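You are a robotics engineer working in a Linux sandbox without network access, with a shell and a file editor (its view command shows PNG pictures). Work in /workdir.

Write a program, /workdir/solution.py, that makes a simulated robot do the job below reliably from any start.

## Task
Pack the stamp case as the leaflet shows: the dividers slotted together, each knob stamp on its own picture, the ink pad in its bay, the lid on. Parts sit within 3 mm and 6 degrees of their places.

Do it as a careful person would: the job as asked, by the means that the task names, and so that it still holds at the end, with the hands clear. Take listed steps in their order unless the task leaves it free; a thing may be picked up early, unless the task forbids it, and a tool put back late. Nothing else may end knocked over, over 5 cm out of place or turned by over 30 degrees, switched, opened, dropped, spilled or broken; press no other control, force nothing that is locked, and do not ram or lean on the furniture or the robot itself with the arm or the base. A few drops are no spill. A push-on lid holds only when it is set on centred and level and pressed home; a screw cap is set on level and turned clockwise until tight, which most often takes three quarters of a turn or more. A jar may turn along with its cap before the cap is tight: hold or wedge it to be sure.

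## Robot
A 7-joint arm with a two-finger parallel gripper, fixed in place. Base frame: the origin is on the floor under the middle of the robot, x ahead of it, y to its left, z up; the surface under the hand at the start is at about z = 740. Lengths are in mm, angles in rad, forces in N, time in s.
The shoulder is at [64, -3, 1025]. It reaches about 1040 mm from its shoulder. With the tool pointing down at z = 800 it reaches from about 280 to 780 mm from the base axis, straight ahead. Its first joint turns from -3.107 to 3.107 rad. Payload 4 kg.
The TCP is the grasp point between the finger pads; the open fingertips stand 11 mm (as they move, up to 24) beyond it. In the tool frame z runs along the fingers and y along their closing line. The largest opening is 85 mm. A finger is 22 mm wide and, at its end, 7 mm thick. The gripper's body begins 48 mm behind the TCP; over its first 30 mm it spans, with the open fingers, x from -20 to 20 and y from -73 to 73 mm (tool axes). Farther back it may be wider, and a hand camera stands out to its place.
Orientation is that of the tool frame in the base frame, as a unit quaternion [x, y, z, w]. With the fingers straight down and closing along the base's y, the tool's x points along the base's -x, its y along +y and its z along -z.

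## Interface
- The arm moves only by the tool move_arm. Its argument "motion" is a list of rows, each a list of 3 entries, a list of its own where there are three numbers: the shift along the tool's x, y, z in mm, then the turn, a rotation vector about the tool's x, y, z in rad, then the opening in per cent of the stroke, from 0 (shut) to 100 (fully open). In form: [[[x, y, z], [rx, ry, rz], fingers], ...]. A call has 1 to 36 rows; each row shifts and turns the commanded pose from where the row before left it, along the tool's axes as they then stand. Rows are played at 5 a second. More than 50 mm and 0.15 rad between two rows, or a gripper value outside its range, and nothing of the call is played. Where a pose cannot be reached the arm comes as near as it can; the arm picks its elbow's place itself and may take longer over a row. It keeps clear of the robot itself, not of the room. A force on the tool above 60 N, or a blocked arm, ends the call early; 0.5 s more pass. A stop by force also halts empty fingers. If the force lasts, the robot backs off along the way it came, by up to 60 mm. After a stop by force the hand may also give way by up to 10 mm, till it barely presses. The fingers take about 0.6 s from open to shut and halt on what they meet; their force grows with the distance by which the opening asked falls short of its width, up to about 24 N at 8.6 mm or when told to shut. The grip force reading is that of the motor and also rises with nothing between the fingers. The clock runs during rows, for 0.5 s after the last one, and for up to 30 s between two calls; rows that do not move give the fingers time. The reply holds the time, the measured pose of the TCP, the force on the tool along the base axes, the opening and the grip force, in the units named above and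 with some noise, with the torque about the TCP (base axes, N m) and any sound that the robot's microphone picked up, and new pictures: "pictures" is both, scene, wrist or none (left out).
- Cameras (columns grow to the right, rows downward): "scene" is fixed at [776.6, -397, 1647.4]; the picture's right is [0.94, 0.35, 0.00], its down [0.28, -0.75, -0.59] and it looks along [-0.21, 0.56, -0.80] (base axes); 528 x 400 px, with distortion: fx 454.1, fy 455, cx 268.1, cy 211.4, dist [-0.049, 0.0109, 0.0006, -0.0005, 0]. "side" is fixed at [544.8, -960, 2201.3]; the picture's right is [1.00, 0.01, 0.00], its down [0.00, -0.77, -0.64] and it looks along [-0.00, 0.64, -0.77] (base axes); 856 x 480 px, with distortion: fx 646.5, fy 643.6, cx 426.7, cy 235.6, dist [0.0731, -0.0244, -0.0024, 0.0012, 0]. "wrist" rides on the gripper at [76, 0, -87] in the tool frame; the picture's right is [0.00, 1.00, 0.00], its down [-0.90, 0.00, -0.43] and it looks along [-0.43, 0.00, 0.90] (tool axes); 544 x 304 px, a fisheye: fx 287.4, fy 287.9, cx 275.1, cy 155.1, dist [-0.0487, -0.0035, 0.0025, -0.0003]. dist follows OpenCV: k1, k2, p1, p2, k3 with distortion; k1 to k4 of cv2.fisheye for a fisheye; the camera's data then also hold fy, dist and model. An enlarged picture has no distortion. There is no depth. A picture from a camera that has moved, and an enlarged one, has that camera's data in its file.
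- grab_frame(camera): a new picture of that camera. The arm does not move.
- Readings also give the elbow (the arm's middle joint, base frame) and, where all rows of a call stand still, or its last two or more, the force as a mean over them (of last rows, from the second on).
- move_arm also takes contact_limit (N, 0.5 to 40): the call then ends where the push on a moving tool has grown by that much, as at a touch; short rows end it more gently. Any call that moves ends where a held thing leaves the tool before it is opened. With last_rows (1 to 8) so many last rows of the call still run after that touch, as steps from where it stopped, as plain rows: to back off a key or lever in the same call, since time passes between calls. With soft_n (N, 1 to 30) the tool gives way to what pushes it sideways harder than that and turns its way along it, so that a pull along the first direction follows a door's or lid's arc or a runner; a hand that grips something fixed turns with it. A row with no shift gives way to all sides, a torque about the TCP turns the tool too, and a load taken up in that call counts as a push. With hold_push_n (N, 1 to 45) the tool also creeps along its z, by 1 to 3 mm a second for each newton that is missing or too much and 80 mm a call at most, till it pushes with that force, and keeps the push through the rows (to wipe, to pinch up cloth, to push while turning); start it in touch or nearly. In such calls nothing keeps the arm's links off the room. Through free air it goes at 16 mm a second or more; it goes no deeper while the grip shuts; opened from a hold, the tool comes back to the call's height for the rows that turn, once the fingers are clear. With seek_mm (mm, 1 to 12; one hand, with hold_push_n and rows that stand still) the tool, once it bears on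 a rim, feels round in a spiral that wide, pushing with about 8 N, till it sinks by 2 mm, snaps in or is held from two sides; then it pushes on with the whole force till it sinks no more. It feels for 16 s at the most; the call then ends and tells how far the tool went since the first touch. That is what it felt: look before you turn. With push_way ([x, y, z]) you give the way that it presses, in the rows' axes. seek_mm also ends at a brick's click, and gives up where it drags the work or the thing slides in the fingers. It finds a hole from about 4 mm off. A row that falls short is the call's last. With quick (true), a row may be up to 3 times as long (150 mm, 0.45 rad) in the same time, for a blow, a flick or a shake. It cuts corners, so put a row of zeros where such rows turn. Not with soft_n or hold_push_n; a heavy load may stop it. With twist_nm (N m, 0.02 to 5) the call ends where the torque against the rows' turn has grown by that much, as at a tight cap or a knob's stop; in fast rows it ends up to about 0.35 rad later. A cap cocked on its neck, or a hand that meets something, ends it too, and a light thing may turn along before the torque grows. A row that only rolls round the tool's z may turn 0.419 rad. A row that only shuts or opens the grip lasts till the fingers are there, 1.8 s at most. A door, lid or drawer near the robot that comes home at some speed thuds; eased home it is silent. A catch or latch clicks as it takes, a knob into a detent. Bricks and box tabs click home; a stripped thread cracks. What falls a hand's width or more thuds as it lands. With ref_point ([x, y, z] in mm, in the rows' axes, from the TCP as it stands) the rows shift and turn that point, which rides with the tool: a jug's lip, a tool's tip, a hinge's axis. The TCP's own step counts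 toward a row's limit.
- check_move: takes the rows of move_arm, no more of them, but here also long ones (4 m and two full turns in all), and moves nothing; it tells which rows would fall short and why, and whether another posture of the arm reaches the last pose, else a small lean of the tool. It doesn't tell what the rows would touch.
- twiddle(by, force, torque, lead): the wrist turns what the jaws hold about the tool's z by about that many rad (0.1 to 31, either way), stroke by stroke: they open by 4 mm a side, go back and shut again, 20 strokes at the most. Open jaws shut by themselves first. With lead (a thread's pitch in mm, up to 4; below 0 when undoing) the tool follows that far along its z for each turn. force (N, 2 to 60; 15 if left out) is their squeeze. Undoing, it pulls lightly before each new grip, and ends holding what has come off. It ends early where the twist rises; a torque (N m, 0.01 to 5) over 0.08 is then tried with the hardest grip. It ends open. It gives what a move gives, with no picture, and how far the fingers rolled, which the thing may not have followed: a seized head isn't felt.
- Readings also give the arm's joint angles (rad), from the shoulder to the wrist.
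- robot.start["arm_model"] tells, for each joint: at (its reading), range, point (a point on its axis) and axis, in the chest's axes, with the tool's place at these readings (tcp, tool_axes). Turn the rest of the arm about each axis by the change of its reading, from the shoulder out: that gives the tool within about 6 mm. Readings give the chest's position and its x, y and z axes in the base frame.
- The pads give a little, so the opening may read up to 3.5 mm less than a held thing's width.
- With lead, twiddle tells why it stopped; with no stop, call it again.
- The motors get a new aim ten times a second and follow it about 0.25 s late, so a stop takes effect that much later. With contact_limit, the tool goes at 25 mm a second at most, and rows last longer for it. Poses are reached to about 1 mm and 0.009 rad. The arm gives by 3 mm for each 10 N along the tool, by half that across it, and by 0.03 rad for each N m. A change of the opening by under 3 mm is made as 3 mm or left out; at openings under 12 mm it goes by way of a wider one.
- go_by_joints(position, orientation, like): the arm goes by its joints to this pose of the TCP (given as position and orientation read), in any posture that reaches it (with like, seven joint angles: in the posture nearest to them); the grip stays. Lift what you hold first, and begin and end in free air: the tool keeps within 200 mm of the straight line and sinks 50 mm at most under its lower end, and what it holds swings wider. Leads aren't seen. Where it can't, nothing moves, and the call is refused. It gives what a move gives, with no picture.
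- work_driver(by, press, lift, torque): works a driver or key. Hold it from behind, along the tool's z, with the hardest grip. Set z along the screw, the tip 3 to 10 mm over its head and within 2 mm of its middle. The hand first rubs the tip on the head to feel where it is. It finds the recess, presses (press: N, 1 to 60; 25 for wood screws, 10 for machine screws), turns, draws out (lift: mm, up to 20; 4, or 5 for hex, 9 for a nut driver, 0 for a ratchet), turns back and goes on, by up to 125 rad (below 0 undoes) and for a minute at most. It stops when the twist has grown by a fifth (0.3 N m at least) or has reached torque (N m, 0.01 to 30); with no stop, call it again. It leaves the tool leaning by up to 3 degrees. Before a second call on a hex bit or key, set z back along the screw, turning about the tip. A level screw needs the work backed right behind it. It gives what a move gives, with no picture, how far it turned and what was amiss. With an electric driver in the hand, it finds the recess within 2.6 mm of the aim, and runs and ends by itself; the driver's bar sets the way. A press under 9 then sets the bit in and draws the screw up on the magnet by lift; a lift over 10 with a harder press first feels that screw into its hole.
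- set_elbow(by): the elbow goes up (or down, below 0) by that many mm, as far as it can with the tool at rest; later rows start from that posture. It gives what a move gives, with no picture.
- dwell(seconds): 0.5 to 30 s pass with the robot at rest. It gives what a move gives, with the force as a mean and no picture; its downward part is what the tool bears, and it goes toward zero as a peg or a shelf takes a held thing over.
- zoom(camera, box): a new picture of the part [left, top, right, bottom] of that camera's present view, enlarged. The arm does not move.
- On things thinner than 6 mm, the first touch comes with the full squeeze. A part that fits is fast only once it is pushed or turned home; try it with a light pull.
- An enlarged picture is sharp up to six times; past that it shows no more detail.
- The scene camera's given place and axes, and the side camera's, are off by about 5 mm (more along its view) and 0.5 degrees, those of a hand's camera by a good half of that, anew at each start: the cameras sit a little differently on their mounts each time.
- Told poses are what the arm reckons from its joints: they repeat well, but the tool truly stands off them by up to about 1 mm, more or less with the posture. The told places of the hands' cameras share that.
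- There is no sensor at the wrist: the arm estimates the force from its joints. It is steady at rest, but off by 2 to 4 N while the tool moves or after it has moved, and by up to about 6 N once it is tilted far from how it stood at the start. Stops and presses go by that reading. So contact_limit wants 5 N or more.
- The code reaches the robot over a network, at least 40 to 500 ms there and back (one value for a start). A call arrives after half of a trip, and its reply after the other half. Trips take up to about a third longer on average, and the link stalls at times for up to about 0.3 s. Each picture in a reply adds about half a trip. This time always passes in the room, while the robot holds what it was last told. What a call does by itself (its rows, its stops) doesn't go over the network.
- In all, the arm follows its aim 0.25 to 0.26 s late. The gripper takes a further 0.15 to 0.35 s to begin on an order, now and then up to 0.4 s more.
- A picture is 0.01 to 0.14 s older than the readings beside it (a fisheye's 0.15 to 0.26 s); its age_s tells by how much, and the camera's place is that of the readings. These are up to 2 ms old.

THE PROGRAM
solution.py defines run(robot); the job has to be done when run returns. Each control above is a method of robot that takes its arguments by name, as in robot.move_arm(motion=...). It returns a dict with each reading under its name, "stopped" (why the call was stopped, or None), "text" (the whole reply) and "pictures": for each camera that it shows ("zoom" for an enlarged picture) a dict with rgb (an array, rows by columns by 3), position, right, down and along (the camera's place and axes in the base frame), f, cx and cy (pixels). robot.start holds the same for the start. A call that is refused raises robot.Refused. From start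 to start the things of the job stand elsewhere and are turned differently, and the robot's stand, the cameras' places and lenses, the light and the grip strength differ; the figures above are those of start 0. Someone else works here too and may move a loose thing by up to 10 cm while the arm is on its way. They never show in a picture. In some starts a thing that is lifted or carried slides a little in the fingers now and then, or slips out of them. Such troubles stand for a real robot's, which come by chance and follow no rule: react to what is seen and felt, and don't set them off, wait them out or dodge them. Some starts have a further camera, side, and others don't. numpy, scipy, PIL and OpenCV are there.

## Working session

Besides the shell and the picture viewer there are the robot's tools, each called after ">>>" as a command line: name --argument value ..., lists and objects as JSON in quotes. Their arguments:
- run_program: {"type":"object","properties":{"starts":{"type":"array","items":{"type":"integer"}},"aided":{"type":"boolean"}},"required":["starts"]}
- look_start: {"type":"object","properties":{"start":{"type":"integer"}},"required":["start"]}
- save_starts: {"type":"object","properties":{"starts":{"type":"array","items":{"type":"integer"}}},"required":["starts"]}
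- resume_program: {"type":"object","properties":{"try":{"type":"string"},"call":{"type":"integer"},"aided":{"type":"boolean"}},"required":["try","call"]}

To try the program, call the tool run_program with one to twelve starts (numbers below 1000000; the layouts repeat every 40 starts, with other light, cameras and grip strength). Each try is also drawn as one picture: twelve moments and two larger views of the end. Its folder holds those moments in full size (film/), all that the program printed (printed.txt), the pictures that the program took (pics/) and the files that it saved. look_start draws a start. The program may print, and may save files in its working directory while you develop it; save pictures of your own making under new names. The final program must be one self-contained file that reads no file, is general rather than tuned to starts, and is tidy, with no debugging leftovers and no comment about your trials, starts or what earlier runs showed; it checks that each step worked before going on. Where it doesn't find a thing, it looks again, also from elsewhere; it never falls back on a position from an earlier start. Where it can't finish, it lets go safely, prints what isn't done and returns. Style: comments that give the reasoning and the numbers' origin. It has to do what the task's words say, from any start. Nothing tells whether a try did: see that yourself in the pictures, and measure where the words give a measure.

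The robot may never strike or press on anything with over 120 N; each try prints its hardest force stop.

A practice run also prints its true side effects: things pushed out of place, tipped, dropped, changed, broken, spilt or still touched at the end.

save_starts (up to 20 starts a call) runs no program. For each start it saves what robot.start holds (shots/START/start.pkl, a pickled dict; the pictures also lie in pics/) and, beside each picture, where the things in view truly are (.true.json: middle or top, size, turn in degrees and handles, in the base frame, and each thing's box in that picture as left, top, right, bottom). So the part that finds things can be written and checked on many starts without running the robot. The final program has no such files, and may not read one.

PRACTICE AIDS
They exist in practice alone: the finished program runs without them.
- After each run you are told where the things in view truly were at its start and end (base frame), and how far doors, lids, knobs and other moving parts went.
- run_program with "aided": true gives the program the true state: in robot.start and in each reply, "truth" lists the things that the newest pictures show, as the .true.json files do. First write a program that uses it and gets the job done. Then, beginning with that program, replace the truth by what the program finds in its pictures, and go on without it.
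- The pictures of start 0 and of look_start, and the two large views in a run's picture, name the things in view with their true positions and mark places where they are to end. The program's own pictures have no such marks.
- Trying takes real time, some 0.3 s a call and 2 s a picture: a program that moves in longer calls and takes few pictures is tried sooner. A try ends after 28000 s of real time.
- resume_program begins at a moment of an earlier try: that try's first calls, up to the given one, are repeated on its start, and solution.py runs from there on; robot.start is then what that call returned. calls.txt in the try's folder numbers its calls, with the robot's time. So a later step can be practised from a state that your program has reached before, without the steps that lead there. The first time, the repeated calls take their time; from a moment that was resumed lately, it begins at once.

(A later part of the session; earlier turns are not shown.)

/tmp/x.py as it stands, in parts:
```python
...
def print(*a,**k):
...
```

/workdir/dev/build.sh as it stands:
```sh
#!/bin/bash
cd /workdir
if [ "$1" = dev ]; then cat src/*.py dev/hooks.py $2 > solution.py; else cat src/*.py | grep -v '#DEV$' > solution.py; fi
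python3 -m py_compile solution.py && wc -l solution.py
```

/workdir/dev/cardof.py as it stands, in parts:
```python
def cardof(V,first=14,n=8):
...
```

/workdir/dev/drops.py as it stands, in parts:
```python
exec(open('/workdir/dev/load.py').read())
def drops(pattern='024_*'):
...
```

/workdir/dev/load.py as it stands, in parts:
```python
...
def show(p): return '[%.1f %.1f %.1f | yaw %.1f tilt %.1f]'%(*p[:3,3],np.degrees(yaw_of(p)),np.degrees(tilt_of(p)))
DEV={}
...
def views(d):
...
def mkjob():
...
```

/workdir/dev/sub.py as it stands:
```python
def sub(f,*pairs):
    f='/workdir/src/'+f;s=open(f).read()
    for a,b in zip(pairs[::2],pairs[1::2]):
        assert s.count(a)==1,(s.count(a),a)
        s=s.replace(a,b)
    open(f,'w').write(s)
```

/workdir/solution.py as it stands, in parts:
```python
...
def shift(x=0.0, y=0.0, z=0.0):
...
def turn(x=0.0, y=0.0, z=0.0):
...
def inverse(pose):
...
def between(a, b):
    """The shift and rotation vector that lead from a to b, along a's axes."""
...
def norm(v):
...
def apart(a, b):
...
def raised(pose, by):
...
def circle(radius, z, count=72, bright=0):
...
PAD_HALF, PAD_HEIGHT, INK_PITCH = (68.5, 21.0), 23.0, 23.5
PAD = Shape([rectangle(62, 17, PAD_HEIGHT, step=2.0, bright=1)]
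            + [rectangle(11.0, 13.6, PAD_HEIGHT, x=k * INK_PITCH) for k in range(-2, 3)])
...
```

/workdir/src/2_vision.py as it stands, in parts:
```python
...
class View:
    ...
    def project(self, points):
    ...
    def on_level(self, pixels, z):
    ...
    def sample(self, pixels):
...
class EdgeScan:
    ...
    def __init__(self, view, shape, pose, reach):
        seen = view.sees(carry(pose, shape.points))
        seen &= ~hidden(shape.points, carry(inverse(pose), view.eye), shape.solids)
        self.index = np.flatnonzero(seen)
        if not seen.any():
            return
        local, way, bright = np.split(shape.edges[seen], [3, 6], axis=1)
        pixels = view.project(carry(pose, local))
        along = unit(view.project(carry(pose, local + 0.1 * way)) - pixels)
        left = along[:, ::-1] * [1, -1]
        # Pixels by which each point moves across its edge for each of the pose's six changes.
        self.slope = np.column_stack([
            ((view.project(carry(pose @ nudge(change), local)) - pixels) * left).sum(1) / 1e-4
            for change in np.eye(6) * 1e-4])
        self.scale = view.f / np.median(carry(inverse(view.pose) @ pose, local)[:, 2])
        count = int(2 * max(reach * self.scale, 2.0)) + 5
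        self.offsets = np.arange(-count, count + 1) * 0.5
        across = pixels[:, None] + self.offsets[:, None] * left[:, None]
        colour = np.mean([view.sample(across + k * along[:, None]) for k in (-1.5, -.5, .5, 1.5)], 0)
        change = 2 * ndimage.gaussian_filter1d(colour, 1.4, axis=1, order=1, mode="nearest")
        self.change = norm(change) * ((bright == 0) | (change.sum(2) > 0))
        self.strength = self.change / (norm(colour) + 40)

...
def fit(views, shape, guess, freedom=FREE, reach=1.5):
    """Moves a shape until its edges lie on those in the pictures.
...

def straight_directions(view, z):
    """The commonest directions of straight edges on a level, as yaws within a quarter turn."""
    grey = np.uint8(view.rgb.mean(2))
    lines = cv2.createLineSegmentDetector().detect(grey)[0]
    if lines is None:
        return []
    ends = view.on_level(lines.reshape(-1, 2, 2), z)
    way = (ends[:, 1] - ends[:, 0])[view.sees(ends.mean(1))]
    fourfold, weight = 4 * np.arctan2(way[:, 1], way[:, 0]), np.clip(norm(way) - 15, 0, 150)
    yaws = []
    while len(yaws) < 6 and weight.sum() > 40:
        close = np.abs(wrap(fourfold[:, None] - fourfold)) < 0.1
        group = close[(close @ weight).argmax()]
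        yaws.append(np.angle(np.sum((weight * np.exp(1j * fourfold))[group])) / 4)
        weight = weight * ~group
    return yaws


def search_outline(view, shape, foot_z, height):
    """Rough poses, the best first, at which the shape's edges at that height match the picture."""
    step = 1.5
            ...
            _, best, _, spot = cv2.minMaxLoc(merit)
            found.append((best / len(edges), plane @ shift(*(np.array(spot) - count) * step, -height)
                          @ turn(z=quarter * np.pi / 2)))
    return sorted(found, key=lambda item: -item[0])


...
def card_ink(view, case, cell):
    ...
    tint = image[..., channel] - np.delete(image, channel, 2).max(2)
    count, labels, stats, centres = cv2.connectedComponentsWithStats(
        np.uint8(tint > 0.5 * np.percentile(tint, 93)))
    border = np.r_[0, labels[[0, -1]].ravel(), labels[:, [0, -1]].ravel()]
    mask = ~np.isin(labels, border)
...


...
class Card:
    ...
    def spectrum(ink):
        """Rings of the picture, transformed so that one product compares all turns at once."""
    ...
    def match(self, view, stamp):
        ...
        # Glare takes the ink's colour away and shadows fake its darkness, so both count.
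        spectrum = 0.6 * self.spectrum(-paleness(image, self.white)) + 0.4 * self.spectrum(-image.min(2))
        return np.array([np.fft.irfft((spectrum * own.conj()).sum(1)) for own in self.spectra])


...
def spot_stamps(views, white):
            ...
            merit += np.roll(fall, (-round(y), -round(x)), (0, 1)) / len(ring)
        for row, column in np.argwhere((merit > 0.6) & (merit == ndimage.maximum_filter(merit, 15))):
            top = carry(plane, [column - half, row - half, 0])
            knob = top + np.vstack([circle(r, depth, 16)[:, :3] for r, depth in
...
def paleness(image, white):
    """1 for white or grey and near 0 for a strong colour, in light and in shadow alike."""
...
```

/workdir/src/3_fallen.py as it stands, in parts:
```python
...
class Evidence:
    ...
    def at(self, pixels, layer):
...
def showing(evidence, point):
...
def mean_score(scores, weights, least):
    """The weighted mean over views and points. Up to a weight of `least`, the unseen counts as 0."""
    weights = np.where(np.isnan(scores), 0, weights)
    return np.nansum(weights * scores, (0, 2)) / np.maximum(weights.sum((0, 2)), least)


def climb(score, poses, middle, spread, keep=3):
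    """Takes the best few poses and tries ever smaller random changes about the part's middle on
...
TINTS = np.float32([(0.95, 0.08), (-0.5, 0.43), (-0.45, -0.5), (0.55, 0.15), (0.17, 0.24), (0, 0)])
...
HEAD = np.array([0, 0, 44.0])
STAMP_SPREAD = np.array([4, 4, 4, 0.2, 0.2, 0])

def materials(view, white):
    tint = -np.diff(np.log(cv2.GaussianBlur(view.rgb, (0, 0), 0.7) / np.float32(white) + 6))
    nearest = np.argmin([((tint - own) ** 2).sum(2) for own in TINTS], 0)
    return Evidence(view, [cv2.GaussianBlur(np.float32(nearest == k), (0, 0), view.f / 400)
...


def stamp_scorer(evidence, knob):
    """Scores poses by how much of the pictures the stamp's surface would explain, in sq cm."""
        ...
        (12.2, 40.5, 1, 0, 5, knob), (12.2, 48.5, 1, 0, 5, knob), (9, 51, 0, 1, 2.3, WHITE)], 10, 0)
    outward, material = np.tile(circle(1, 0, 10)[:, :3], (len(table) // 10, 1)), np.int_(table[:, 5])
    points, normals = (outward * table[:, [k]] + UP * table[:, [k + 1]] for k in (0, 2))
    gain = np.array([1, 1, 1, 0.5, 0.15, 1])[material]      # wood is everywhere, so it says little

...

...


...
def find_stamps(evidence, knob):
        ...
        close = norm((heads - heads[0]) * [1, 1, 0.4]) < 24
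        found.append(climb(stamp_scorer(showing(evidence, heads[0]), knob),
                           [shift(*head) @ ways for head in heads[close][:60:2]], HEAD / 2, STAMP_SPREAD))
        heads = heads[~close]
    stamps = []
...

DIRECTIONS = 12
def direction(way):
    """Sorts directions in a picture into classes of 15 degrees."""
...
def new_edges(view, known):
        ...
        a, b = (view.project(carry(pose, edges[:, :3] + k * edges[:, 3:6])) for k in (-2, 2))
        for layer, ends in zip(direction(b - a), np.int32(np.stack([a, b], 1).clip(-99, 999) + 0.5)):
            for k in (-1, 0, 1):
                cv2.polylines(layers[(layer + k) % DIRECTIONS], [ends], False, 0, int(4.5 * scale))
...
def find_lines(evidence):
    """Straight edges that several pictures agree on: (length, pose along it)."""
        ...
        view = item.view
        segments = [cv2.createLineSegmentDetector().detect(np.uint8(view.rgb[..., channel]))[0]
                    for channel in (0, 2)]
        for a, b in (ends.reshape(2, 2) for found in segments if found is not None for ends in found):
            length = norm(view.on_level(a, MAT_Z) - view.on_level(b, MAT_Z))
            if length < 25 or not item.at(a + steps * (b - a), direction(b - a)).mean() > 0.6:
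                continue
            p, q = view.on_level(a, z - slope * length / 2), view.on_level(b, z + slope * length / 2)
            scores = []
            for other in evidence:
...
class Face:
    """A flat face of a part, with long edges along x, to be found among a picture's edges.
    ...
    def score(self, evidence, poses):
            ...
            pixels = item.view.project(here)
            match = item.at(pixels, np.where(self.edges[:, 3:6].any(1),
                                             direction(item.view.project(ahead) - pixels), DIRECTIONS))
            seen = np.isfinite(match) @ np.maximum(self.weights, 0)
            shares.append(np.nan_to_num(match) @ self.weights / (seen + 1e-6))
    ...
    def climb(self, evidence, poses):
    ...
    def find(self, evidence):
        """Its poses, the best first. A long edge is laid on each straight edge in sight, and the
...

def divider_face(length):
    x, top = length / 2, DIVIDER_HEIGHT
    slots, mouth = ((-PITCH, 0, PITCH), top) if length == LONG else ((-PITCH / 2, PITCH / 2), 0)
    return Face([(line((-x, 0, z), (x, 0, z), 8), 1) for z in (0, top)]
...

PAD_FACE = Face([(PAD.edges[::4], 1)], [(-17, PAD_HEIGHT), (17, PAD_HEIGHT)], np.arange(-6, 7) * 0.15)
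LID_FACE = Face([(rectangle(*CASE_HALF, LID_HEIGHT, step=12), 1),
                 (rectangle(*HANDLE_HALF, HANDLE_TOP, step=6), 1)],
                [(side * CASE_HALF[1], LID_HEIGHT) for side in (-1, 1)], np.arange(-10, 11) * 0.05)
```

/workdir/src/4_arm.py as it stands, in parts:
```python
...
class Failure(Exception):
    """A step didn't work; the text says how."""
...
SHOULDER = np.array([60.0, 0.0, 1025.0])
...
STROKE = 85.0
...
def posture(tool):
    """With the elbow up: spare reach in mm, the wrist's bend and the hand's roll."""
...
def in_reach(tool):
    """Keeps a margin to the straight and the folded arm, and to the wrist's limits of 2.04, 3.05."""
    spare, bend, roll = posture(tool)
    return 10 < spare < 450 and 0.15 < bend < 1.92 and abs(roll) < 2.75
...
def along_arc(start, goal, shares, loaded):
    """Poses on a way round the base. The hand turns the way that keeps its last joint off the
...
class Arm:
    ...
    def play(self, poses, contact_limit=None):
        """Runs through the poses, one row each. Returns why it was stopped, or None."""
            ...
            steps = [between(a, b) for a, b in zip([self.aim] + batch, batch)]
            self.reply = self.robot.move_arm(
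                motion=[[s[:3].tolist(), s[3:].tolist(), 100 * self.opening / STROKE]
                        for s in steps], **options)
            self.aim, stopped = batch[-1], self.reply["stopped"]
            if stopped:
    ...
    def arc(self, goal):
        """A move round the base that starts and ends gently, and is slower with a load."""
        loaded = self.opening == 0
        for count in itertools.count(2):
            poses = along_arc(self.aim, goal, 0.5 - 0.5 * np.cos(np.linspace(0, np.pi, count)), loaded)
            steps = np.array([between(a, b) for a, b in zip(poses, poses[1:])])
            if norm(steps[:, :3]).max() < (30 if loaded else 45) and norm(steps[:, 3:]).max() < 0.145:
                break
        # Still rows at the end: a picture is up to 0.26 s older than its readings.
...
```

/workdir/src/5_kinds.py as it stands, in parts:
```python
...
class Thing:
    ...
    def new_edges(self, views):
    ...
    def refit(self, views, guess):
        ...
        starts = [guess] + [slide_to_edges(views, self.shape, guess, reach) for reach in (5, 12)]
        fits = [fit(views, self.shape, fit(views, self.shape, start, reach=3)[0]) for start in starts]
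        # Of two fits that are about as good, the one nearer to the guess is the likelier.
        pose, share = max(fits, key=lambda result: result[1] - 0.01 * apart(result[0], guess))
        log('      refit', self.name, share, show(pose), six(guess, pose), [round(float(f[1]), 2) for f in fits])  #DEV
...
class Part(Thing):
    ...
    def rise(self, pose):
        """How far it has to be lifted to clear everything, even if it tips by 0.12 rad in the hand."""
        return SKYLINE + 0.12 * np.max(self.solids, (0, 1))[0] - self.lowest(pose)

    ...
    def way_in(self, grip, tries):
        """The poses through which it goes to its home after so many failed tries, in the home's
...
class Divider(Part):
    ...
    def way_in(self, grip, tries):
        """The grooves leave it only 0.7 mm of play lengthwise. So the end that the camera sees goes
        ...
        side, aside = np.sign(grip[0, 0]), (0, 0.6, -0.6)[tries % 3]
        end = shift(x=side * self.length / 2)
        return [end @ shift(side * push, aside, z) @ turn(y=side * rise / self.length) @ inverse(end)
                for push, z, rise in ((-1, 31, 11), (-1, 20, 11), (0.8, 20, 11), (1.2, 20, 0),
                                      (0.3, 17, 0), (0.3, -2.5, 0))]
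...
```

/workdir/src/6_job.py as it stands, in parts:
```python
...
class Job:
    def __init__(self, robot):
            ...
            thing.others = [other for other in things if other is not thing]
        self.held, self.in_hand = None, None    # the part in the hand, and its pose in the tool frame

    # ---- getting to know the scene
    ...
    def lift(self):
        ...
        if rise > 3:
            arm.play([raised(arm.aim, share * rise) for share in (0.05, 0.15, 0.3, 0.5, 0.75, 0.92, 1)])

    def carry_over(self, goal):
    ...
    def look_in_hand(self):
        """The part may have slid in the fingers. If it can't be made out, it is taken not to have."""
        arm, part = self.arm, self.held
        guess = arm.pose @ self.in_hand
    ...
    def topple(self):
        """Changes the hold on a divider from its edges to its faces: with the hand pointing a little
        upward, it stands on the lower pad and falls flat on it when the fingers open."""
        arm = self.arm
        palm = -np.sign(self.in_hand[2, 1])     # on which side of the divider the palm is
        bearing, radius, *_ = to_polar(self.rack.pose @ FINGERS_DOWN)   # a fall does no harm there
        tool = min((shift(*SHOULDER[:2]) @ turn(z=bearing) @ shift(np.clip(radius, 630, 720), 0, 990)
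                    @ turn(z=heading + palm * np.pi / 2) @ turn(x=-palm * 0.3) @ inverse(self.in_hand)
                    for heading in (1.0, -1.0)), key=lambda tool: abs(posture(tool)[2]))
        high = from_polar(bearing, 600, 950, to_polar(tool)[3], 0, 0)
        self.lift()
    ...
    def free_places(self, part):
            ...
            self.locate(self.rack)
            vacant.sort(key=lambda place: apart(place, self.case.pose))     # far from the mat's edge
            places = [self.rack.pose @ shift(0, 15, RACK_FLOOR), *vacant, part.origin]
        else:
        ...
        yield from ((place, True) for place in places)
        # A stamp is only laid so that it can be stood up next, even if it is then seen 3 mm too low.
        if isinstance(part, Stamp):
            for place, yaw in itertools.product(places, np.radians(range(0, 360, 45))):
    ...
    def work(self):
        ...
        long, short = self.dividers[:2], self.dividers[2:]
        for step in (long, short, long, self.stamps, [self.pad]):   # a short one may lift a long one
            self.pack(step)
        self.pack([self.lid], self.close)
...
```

```bash
cd /workdir && python3 - <<'E'
exec(open('dev/sub.py').read())
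sub('2_vision.py',
'''        colour = np.mean([view.sample(across + k * along[:, None]) for k in (-1.5, -.5, .5, 1.5)], 0)
''','''        colour = np.mean([view.sample(across + k * along[:, None]) for k in np.arange(-1.5, 2)], 0)
''',
'''            found.append((best / len(edges), plane @ shift(*(np.array(spot) - count) * step, -height)
                          @ turn(z=quarter * np.pi / 2)))
''','''            place = plane @ shift(*(np.array(spot) - count) * step, -height)
            found.append((best / len(edges), place @ turn(z=quarter * np.pi / 2)))
''',
'''        spectrum = 0.6 * self.spectrum(-paleness(image, self.white)) + 0.4 * self.spectrum(-image.min(2))
''','''        spectrum = (0.6 * self.spectrum(-paleness(image, self.white))
                    + 0.4 * self.spectrum(-image.min(2)))
''',
'''        for row, column in np.argwhere((merit > 0.6) & (merit == ndimage.maximum_filter(merit, 15))):
''','''        peaks = (merit > 0.6) & (merit == ndimage.maximum_filter(merit, 15))
        for row, column in np.argwhere(peaks):
''',
'''    count, labels, stats, centres = cv2.connectedComponentsWithStats(
        np.uint8(tint > 0.5 * np.percentile(tint, 93)))
''','''    _, labels = cv2.connectedComponents(np.uint8(tint > 0.5 * np.percentile(tint, 93)))
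''')
sub('3_fallen.py',
'''    """The weighted mean over views and points. Up to a weight of `least`, the unseen counts as 0."""
''','''    """The weighted mean over views and points. Up to a weight of `least`, the unseen scores 0."""
''',
'''    outward, material = np.tile(circle(1, 0, 10)[:, :3], (len(table) // 10, 1)), np.int_(table[:, 5])
''','''    outward = np.tile(circle(1, 0, 10)[:, :3], (len(table) // 10, 1))
    material = np.int_(table[:, 5])
''',
'''        found.append(climb(stamp_scorer(showing(evidence, heads[0]), knob),
                           [shift(*head) @ ways for head in heads[close][:60:2]], HEAD / 2, STAMP_SPREAD))
''','''        poses = [shift(*head) @ ways for head in heads[close][:60:2]]
        score = stamp_scorer(showing(evidence, heads[0]), knob)
        found.append(climb(score, poses, HEAD / 2, STAMP_SPREAD))
''',
'''        for layer, ends in zip(direction(b - a), np.int32(np.stack([a, b], 1).clip(-99, 999) + 0.5)):
''','''        strokes = np.int32(np.stack([a, b], 1).clip(-99, 999) + 0.5)
        for layer, ends in zip(direction(b - a), strokes):
''',
'''        segments = [cv2.createLineSegmentDetector().detect(np.uint8(view.rgb[..., channel]))[0]
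                    for channel in (0, 2)]
        for a, b in (ends.reshape(2, 2) for found in segments if found is not None for ends in found):
''','''        for a, b in np.vstack([segments(view.rgb[..., channel]) for channel in (0, 2)]):
''',
'''            p, q = view.on_level(a, z - slope * length / 2), view.on_level(b, z + slope * length / 2)
''','''            p = view.on_level(a, z - slope * length / 2)
            q = view.on_level(b, z + slope * length / 2)
''',
'''            match = item.at(pixels, np.where(self.edges[:, 3:6].any(1),
                                             direction(item.view.project(ahead) - pixels), DIRECTIONS))
''','''            ways = direction(item.view.project(ahead) - pixels)
            match = item.at(pixels, np.where(self.edges[:, 3:6].any(1), ways, DIRECTIONS))
''',
'''PAD_FACE = Face([(PAD.edges[::4], 1)], [(-17, PAD_HEIGHT), (17, PAD_HEIGHT)], np.arange(-6, 7) * 0.15)
''','''PAD_FACE = Face([(PAD.edges[::4], 1)],
                [(-17, PAD_HEIGHT), (17, PAD_HEIGHT)], np.arange(-6, 7) * 0.15)
''','''def divider_face(length):
''','''def divider_face(length):
    """Its outline and slots, wood between its long edges, and no such edges beyond its ends."""
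''','''def materials(view, white):
''','''def materials(view, white):
    """One layer for each of the TINTS, that tells where the picture is nearest to it."""
''')
sub('2_vision.py','''def straight_directions(view, z):
    """The commonest directions of straight edges on a level, as yaws within a quarter turn."""
    grey = np.uint8(view.rgb.mean(2))
    lines = cv2.createLineSegmentDetector().detect(grey)[0]
    if lines is None:
        return []
    ends = view.on_level(lines.reshape(-1, 2, 2), z)
''','''def segments(image):
    """The straight edges in a grey picture, each as its two end pixels."""
    found = cv2.createLineSegmentDetector().detect(np.uint8(image))[0]
    return np.zeros((0, 2, 2)) if found is None else found.reshape(-1, 2, 2)


def straight_directions(view, z):
    """The commonest directions of straight edges on a level, as yaws within a quarter turn."""
    ends = view.on_level(segments(view.rgb.mean(2)), z)
''')
sub('4_arm.py',
'''    """Keeps a margin to the straight and the folded arm, and to the wrist's limits of 2.04, 3.05."""
''','''    """Keeps clear of the straight and the folded arm, and of the wrist's limits (2.04, 3.05)."""
''',
'''            poses = along_arc(self.aim, goal, 0.5 - 0.5 * np.cos(np.linspace(0, np.pi, count)), loaded)
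            steps = np.array([between(a, b) for a, b in zip(poses, poses[1:])])
            if norm(steps[:, :3]).max() < (30 if loaded else 45) and norm(steps[:, 3:]).max() < 0.145:
''','''            shares = 0.5 - 0.5 * np.cos(np.linspace(0, np.pi, count))
            poses = along_arc(self.aim, goal, shares, loaded)
            steps = np.array([between(a, b) for a, b in zip(poses, poses[1:])])
            if norm(steps[:, :3]).max() < longest and norm(steps[:, 3:]).max() < 0.145:
''','''        loaded = self.opening == 0
''','''        loaded = self.opening == 0
        longest = 30 if loaded else 45      # a row may have 50 mm and 0.15 rad
''','''            self.reply = self.robot.move_arm(
                motion=[[s[:3].tolist(), s[3:].tolist(), 100 * self.opening / STROKE]
                        for s in steps], **options)
''','''            rows = [[s[:3].tolist(), s[3:].tolist(), 100 * self.opening / STROKE] for s in steps]
            try:
                self.reply = self.robot.move_arm(motion=rows, **options)
            except self.robot.Refused:
                raise Failure("a move was refused") from None
''')
sub('5_kinds.py',
'''        fits = [fit(views, self.shape, fit(views, self.shape, start, reach=3)[0]) for start in starts]
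''','''        fits = [fit(views, self.shape, fit(views, self.shape, start, reach=3)[0])
                for start in starts]
''',
'''        """How far it has to be lifted to clear everything, even if it tips by 0.12 rad in the hand."""
''','''        """How far to lift it so that it clears everything, even tipped by 0.12 rad in the hand."""
''',
'''        return [end @ shift(side * push, aside, z) @ turn(y=side * rise / self.length) @ inverse(end)
''','''        return [shift(side * push, aside, z) @ end @ turn(y=slope * rise) @ inverse(end)
''','''        end = shift(x=side * self.length / 2)
''','''        end, slope = shift(x=side * self.length / 2), side / self.length
''')
sub('6_job.py',
'''        self.held, self.in_hand = None, None    # the part in the hand, and its pose in the tool frame
''','''        self.held = None        # the part in the hand
        self.in_hand = None     # its pose in the tool frame
''',
'''            arm.play([raised(arm.aim, share * rise) for share in (0.05, 0.15, 0.3, 0.5, 0.75, 0.92, 1)])
''','''            arm.play([raised(arm.aim, share * rise)     # gently, or the part would lag behind
                      for share in (0.05, 0.15, 0.3, 0.5, 0.75, 0.92, 1)])
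''',
'''        """The part may have slid in the fingers. If it can't be made out, it is taken not to have."""
''','''        """The part may have slid in the fingers. If it can't be made out, the old pose stands."""
''',
'''        """Changes the hold on a divider from its edges to its faces: with the hand pointing a little
        upward, it stands on the lower pad and falls flat on it when the fingers open."""
''','''        """Changes the hold on a divider from its edges to its faces: with the hand pointing a
        little upward, it stands on the lower pad and falls flat on it when the fingers open."""
''',
'''        tool = min((shift(*SHOULDER[:2]) @ turn(z=bearing) @ shift(np.clip(radius, 630, 720), 0, 990)
                    @ turn(z=heading + palm * np.pi / 2) @ turn(x=-palm * 0.3) @ inverse(self.in_hand)
                    for heading in (1.0, -1.0)), key=lambda tool: abs(posture(tool)[2]))
''','''        place = shift(*SHOULDER[:2]) @ turn(z=bearing) @ shift(np.clip(radius, 630, 720), 0, 990)
        tipped = turn(z=palm * np.pi / 2) @ turn(x=-palm * 0.3) @ inverse(self.in_hand)
        tool = min((place @ turn(z=heading) @ tipped for heading in (1.0, -1.0)),
                   key=lambda tool: abs(posture(tool)[2]))
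''',
'''            vacant.sort(key=lambda place: apart(place, self.case.pose))     # far from the mat's edge
''','''            vacant.sort(key=lambda place: apart(place, self.case.pose))     # mid-mat places first
''',
'''        # A stamp is only laid so that it can be stood up next, even if it is then seen 3 mm too low.
''','''        # A stamp is only laid so that it can be stood up next, even if it is seen 3 mm too low.
''',
'''        for step in (long, short, long, self.stamps, [self.pad]):   # a short one may lift a long one
''','''        # The long dividers are looked at twice, as a short one that is lifted may take them along.
        for step in (long, short, long, self.stamps, [self.pad]):
''')
E
dev/build.sh && awk 'length>100 {print FILENAME":"NR": "$0}' solution.py | cut -c1-140; python3 dev/names.py; grep -n "DEV\|log(" solution.py | grep -v "np.log"; cat > /tmp/t.py <<'E'
exec(open('/workdir/dev/load.py').read());exec(open('/workdir/dev/cardof.py').read())
V=views('/workdir/runs/036_start11');m,c,card=cardof(V);print(show(c),DEV['mis'])
v=V[0];v.rgb[:]=100;print(straight_directions(v,750), find_lines([new_edges(v,[])]))
j=mkjob();print([show(p) for p in j.dividers[0].way_in(np.eye(4),0)])
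print([show(p) for p in PAD_FACE.find([new_edges(v,[]) for v in V[1:14]])])
E
python3 /tmp/t.py
```

```text
2185 solution.py
undefined set() set()
'NoneType' object has no attribute 'isupper'
791:# log(red / green) and log(green / blue), taking the card for white: the red, green and blue
[604.4 272.1 746.8 | yaw -45.4 tilt 0.1] 0.18142247219910237
[] []
['[-0.8 0.0 36.5 | yaw 0.0 tilt 3.4]', '[-0.8 0.0 25.5 | yaw 0.0 tilt 3.4]', '[1.0 0.0 25.5 | yaw 0.0 tilt 3.4]', '[1.2 0.0 20.0 | yaw 0.0 tilt 0.0]', '[0.3 0.0 17.0 | yaw 0.0 tilt 0.0]', '[0.3 0.0 -2.5 | yaw 0.0 tilt 0.0]']
['[494.0 147.6 747.6 | yaw -49.1 tilt 2.5]', '[699.8 355.9 777.7 | yaw -33.0 tilt 63.6]', '[652.8 475.8 845.0 | yaw -27.6 tilt 58.6]', '[629.1 547.1 789.2 | yaw -28.5 tilt 57.1]']
```

```bash
cd /workdir && ls && wc -l solution.py && python -c "import ast;ast.parse(open('solution.py').read())"
```

```text
__pycache__
dev
old
pics
runs
shots
solution.py
src
start0
v
2185 solution.py
```

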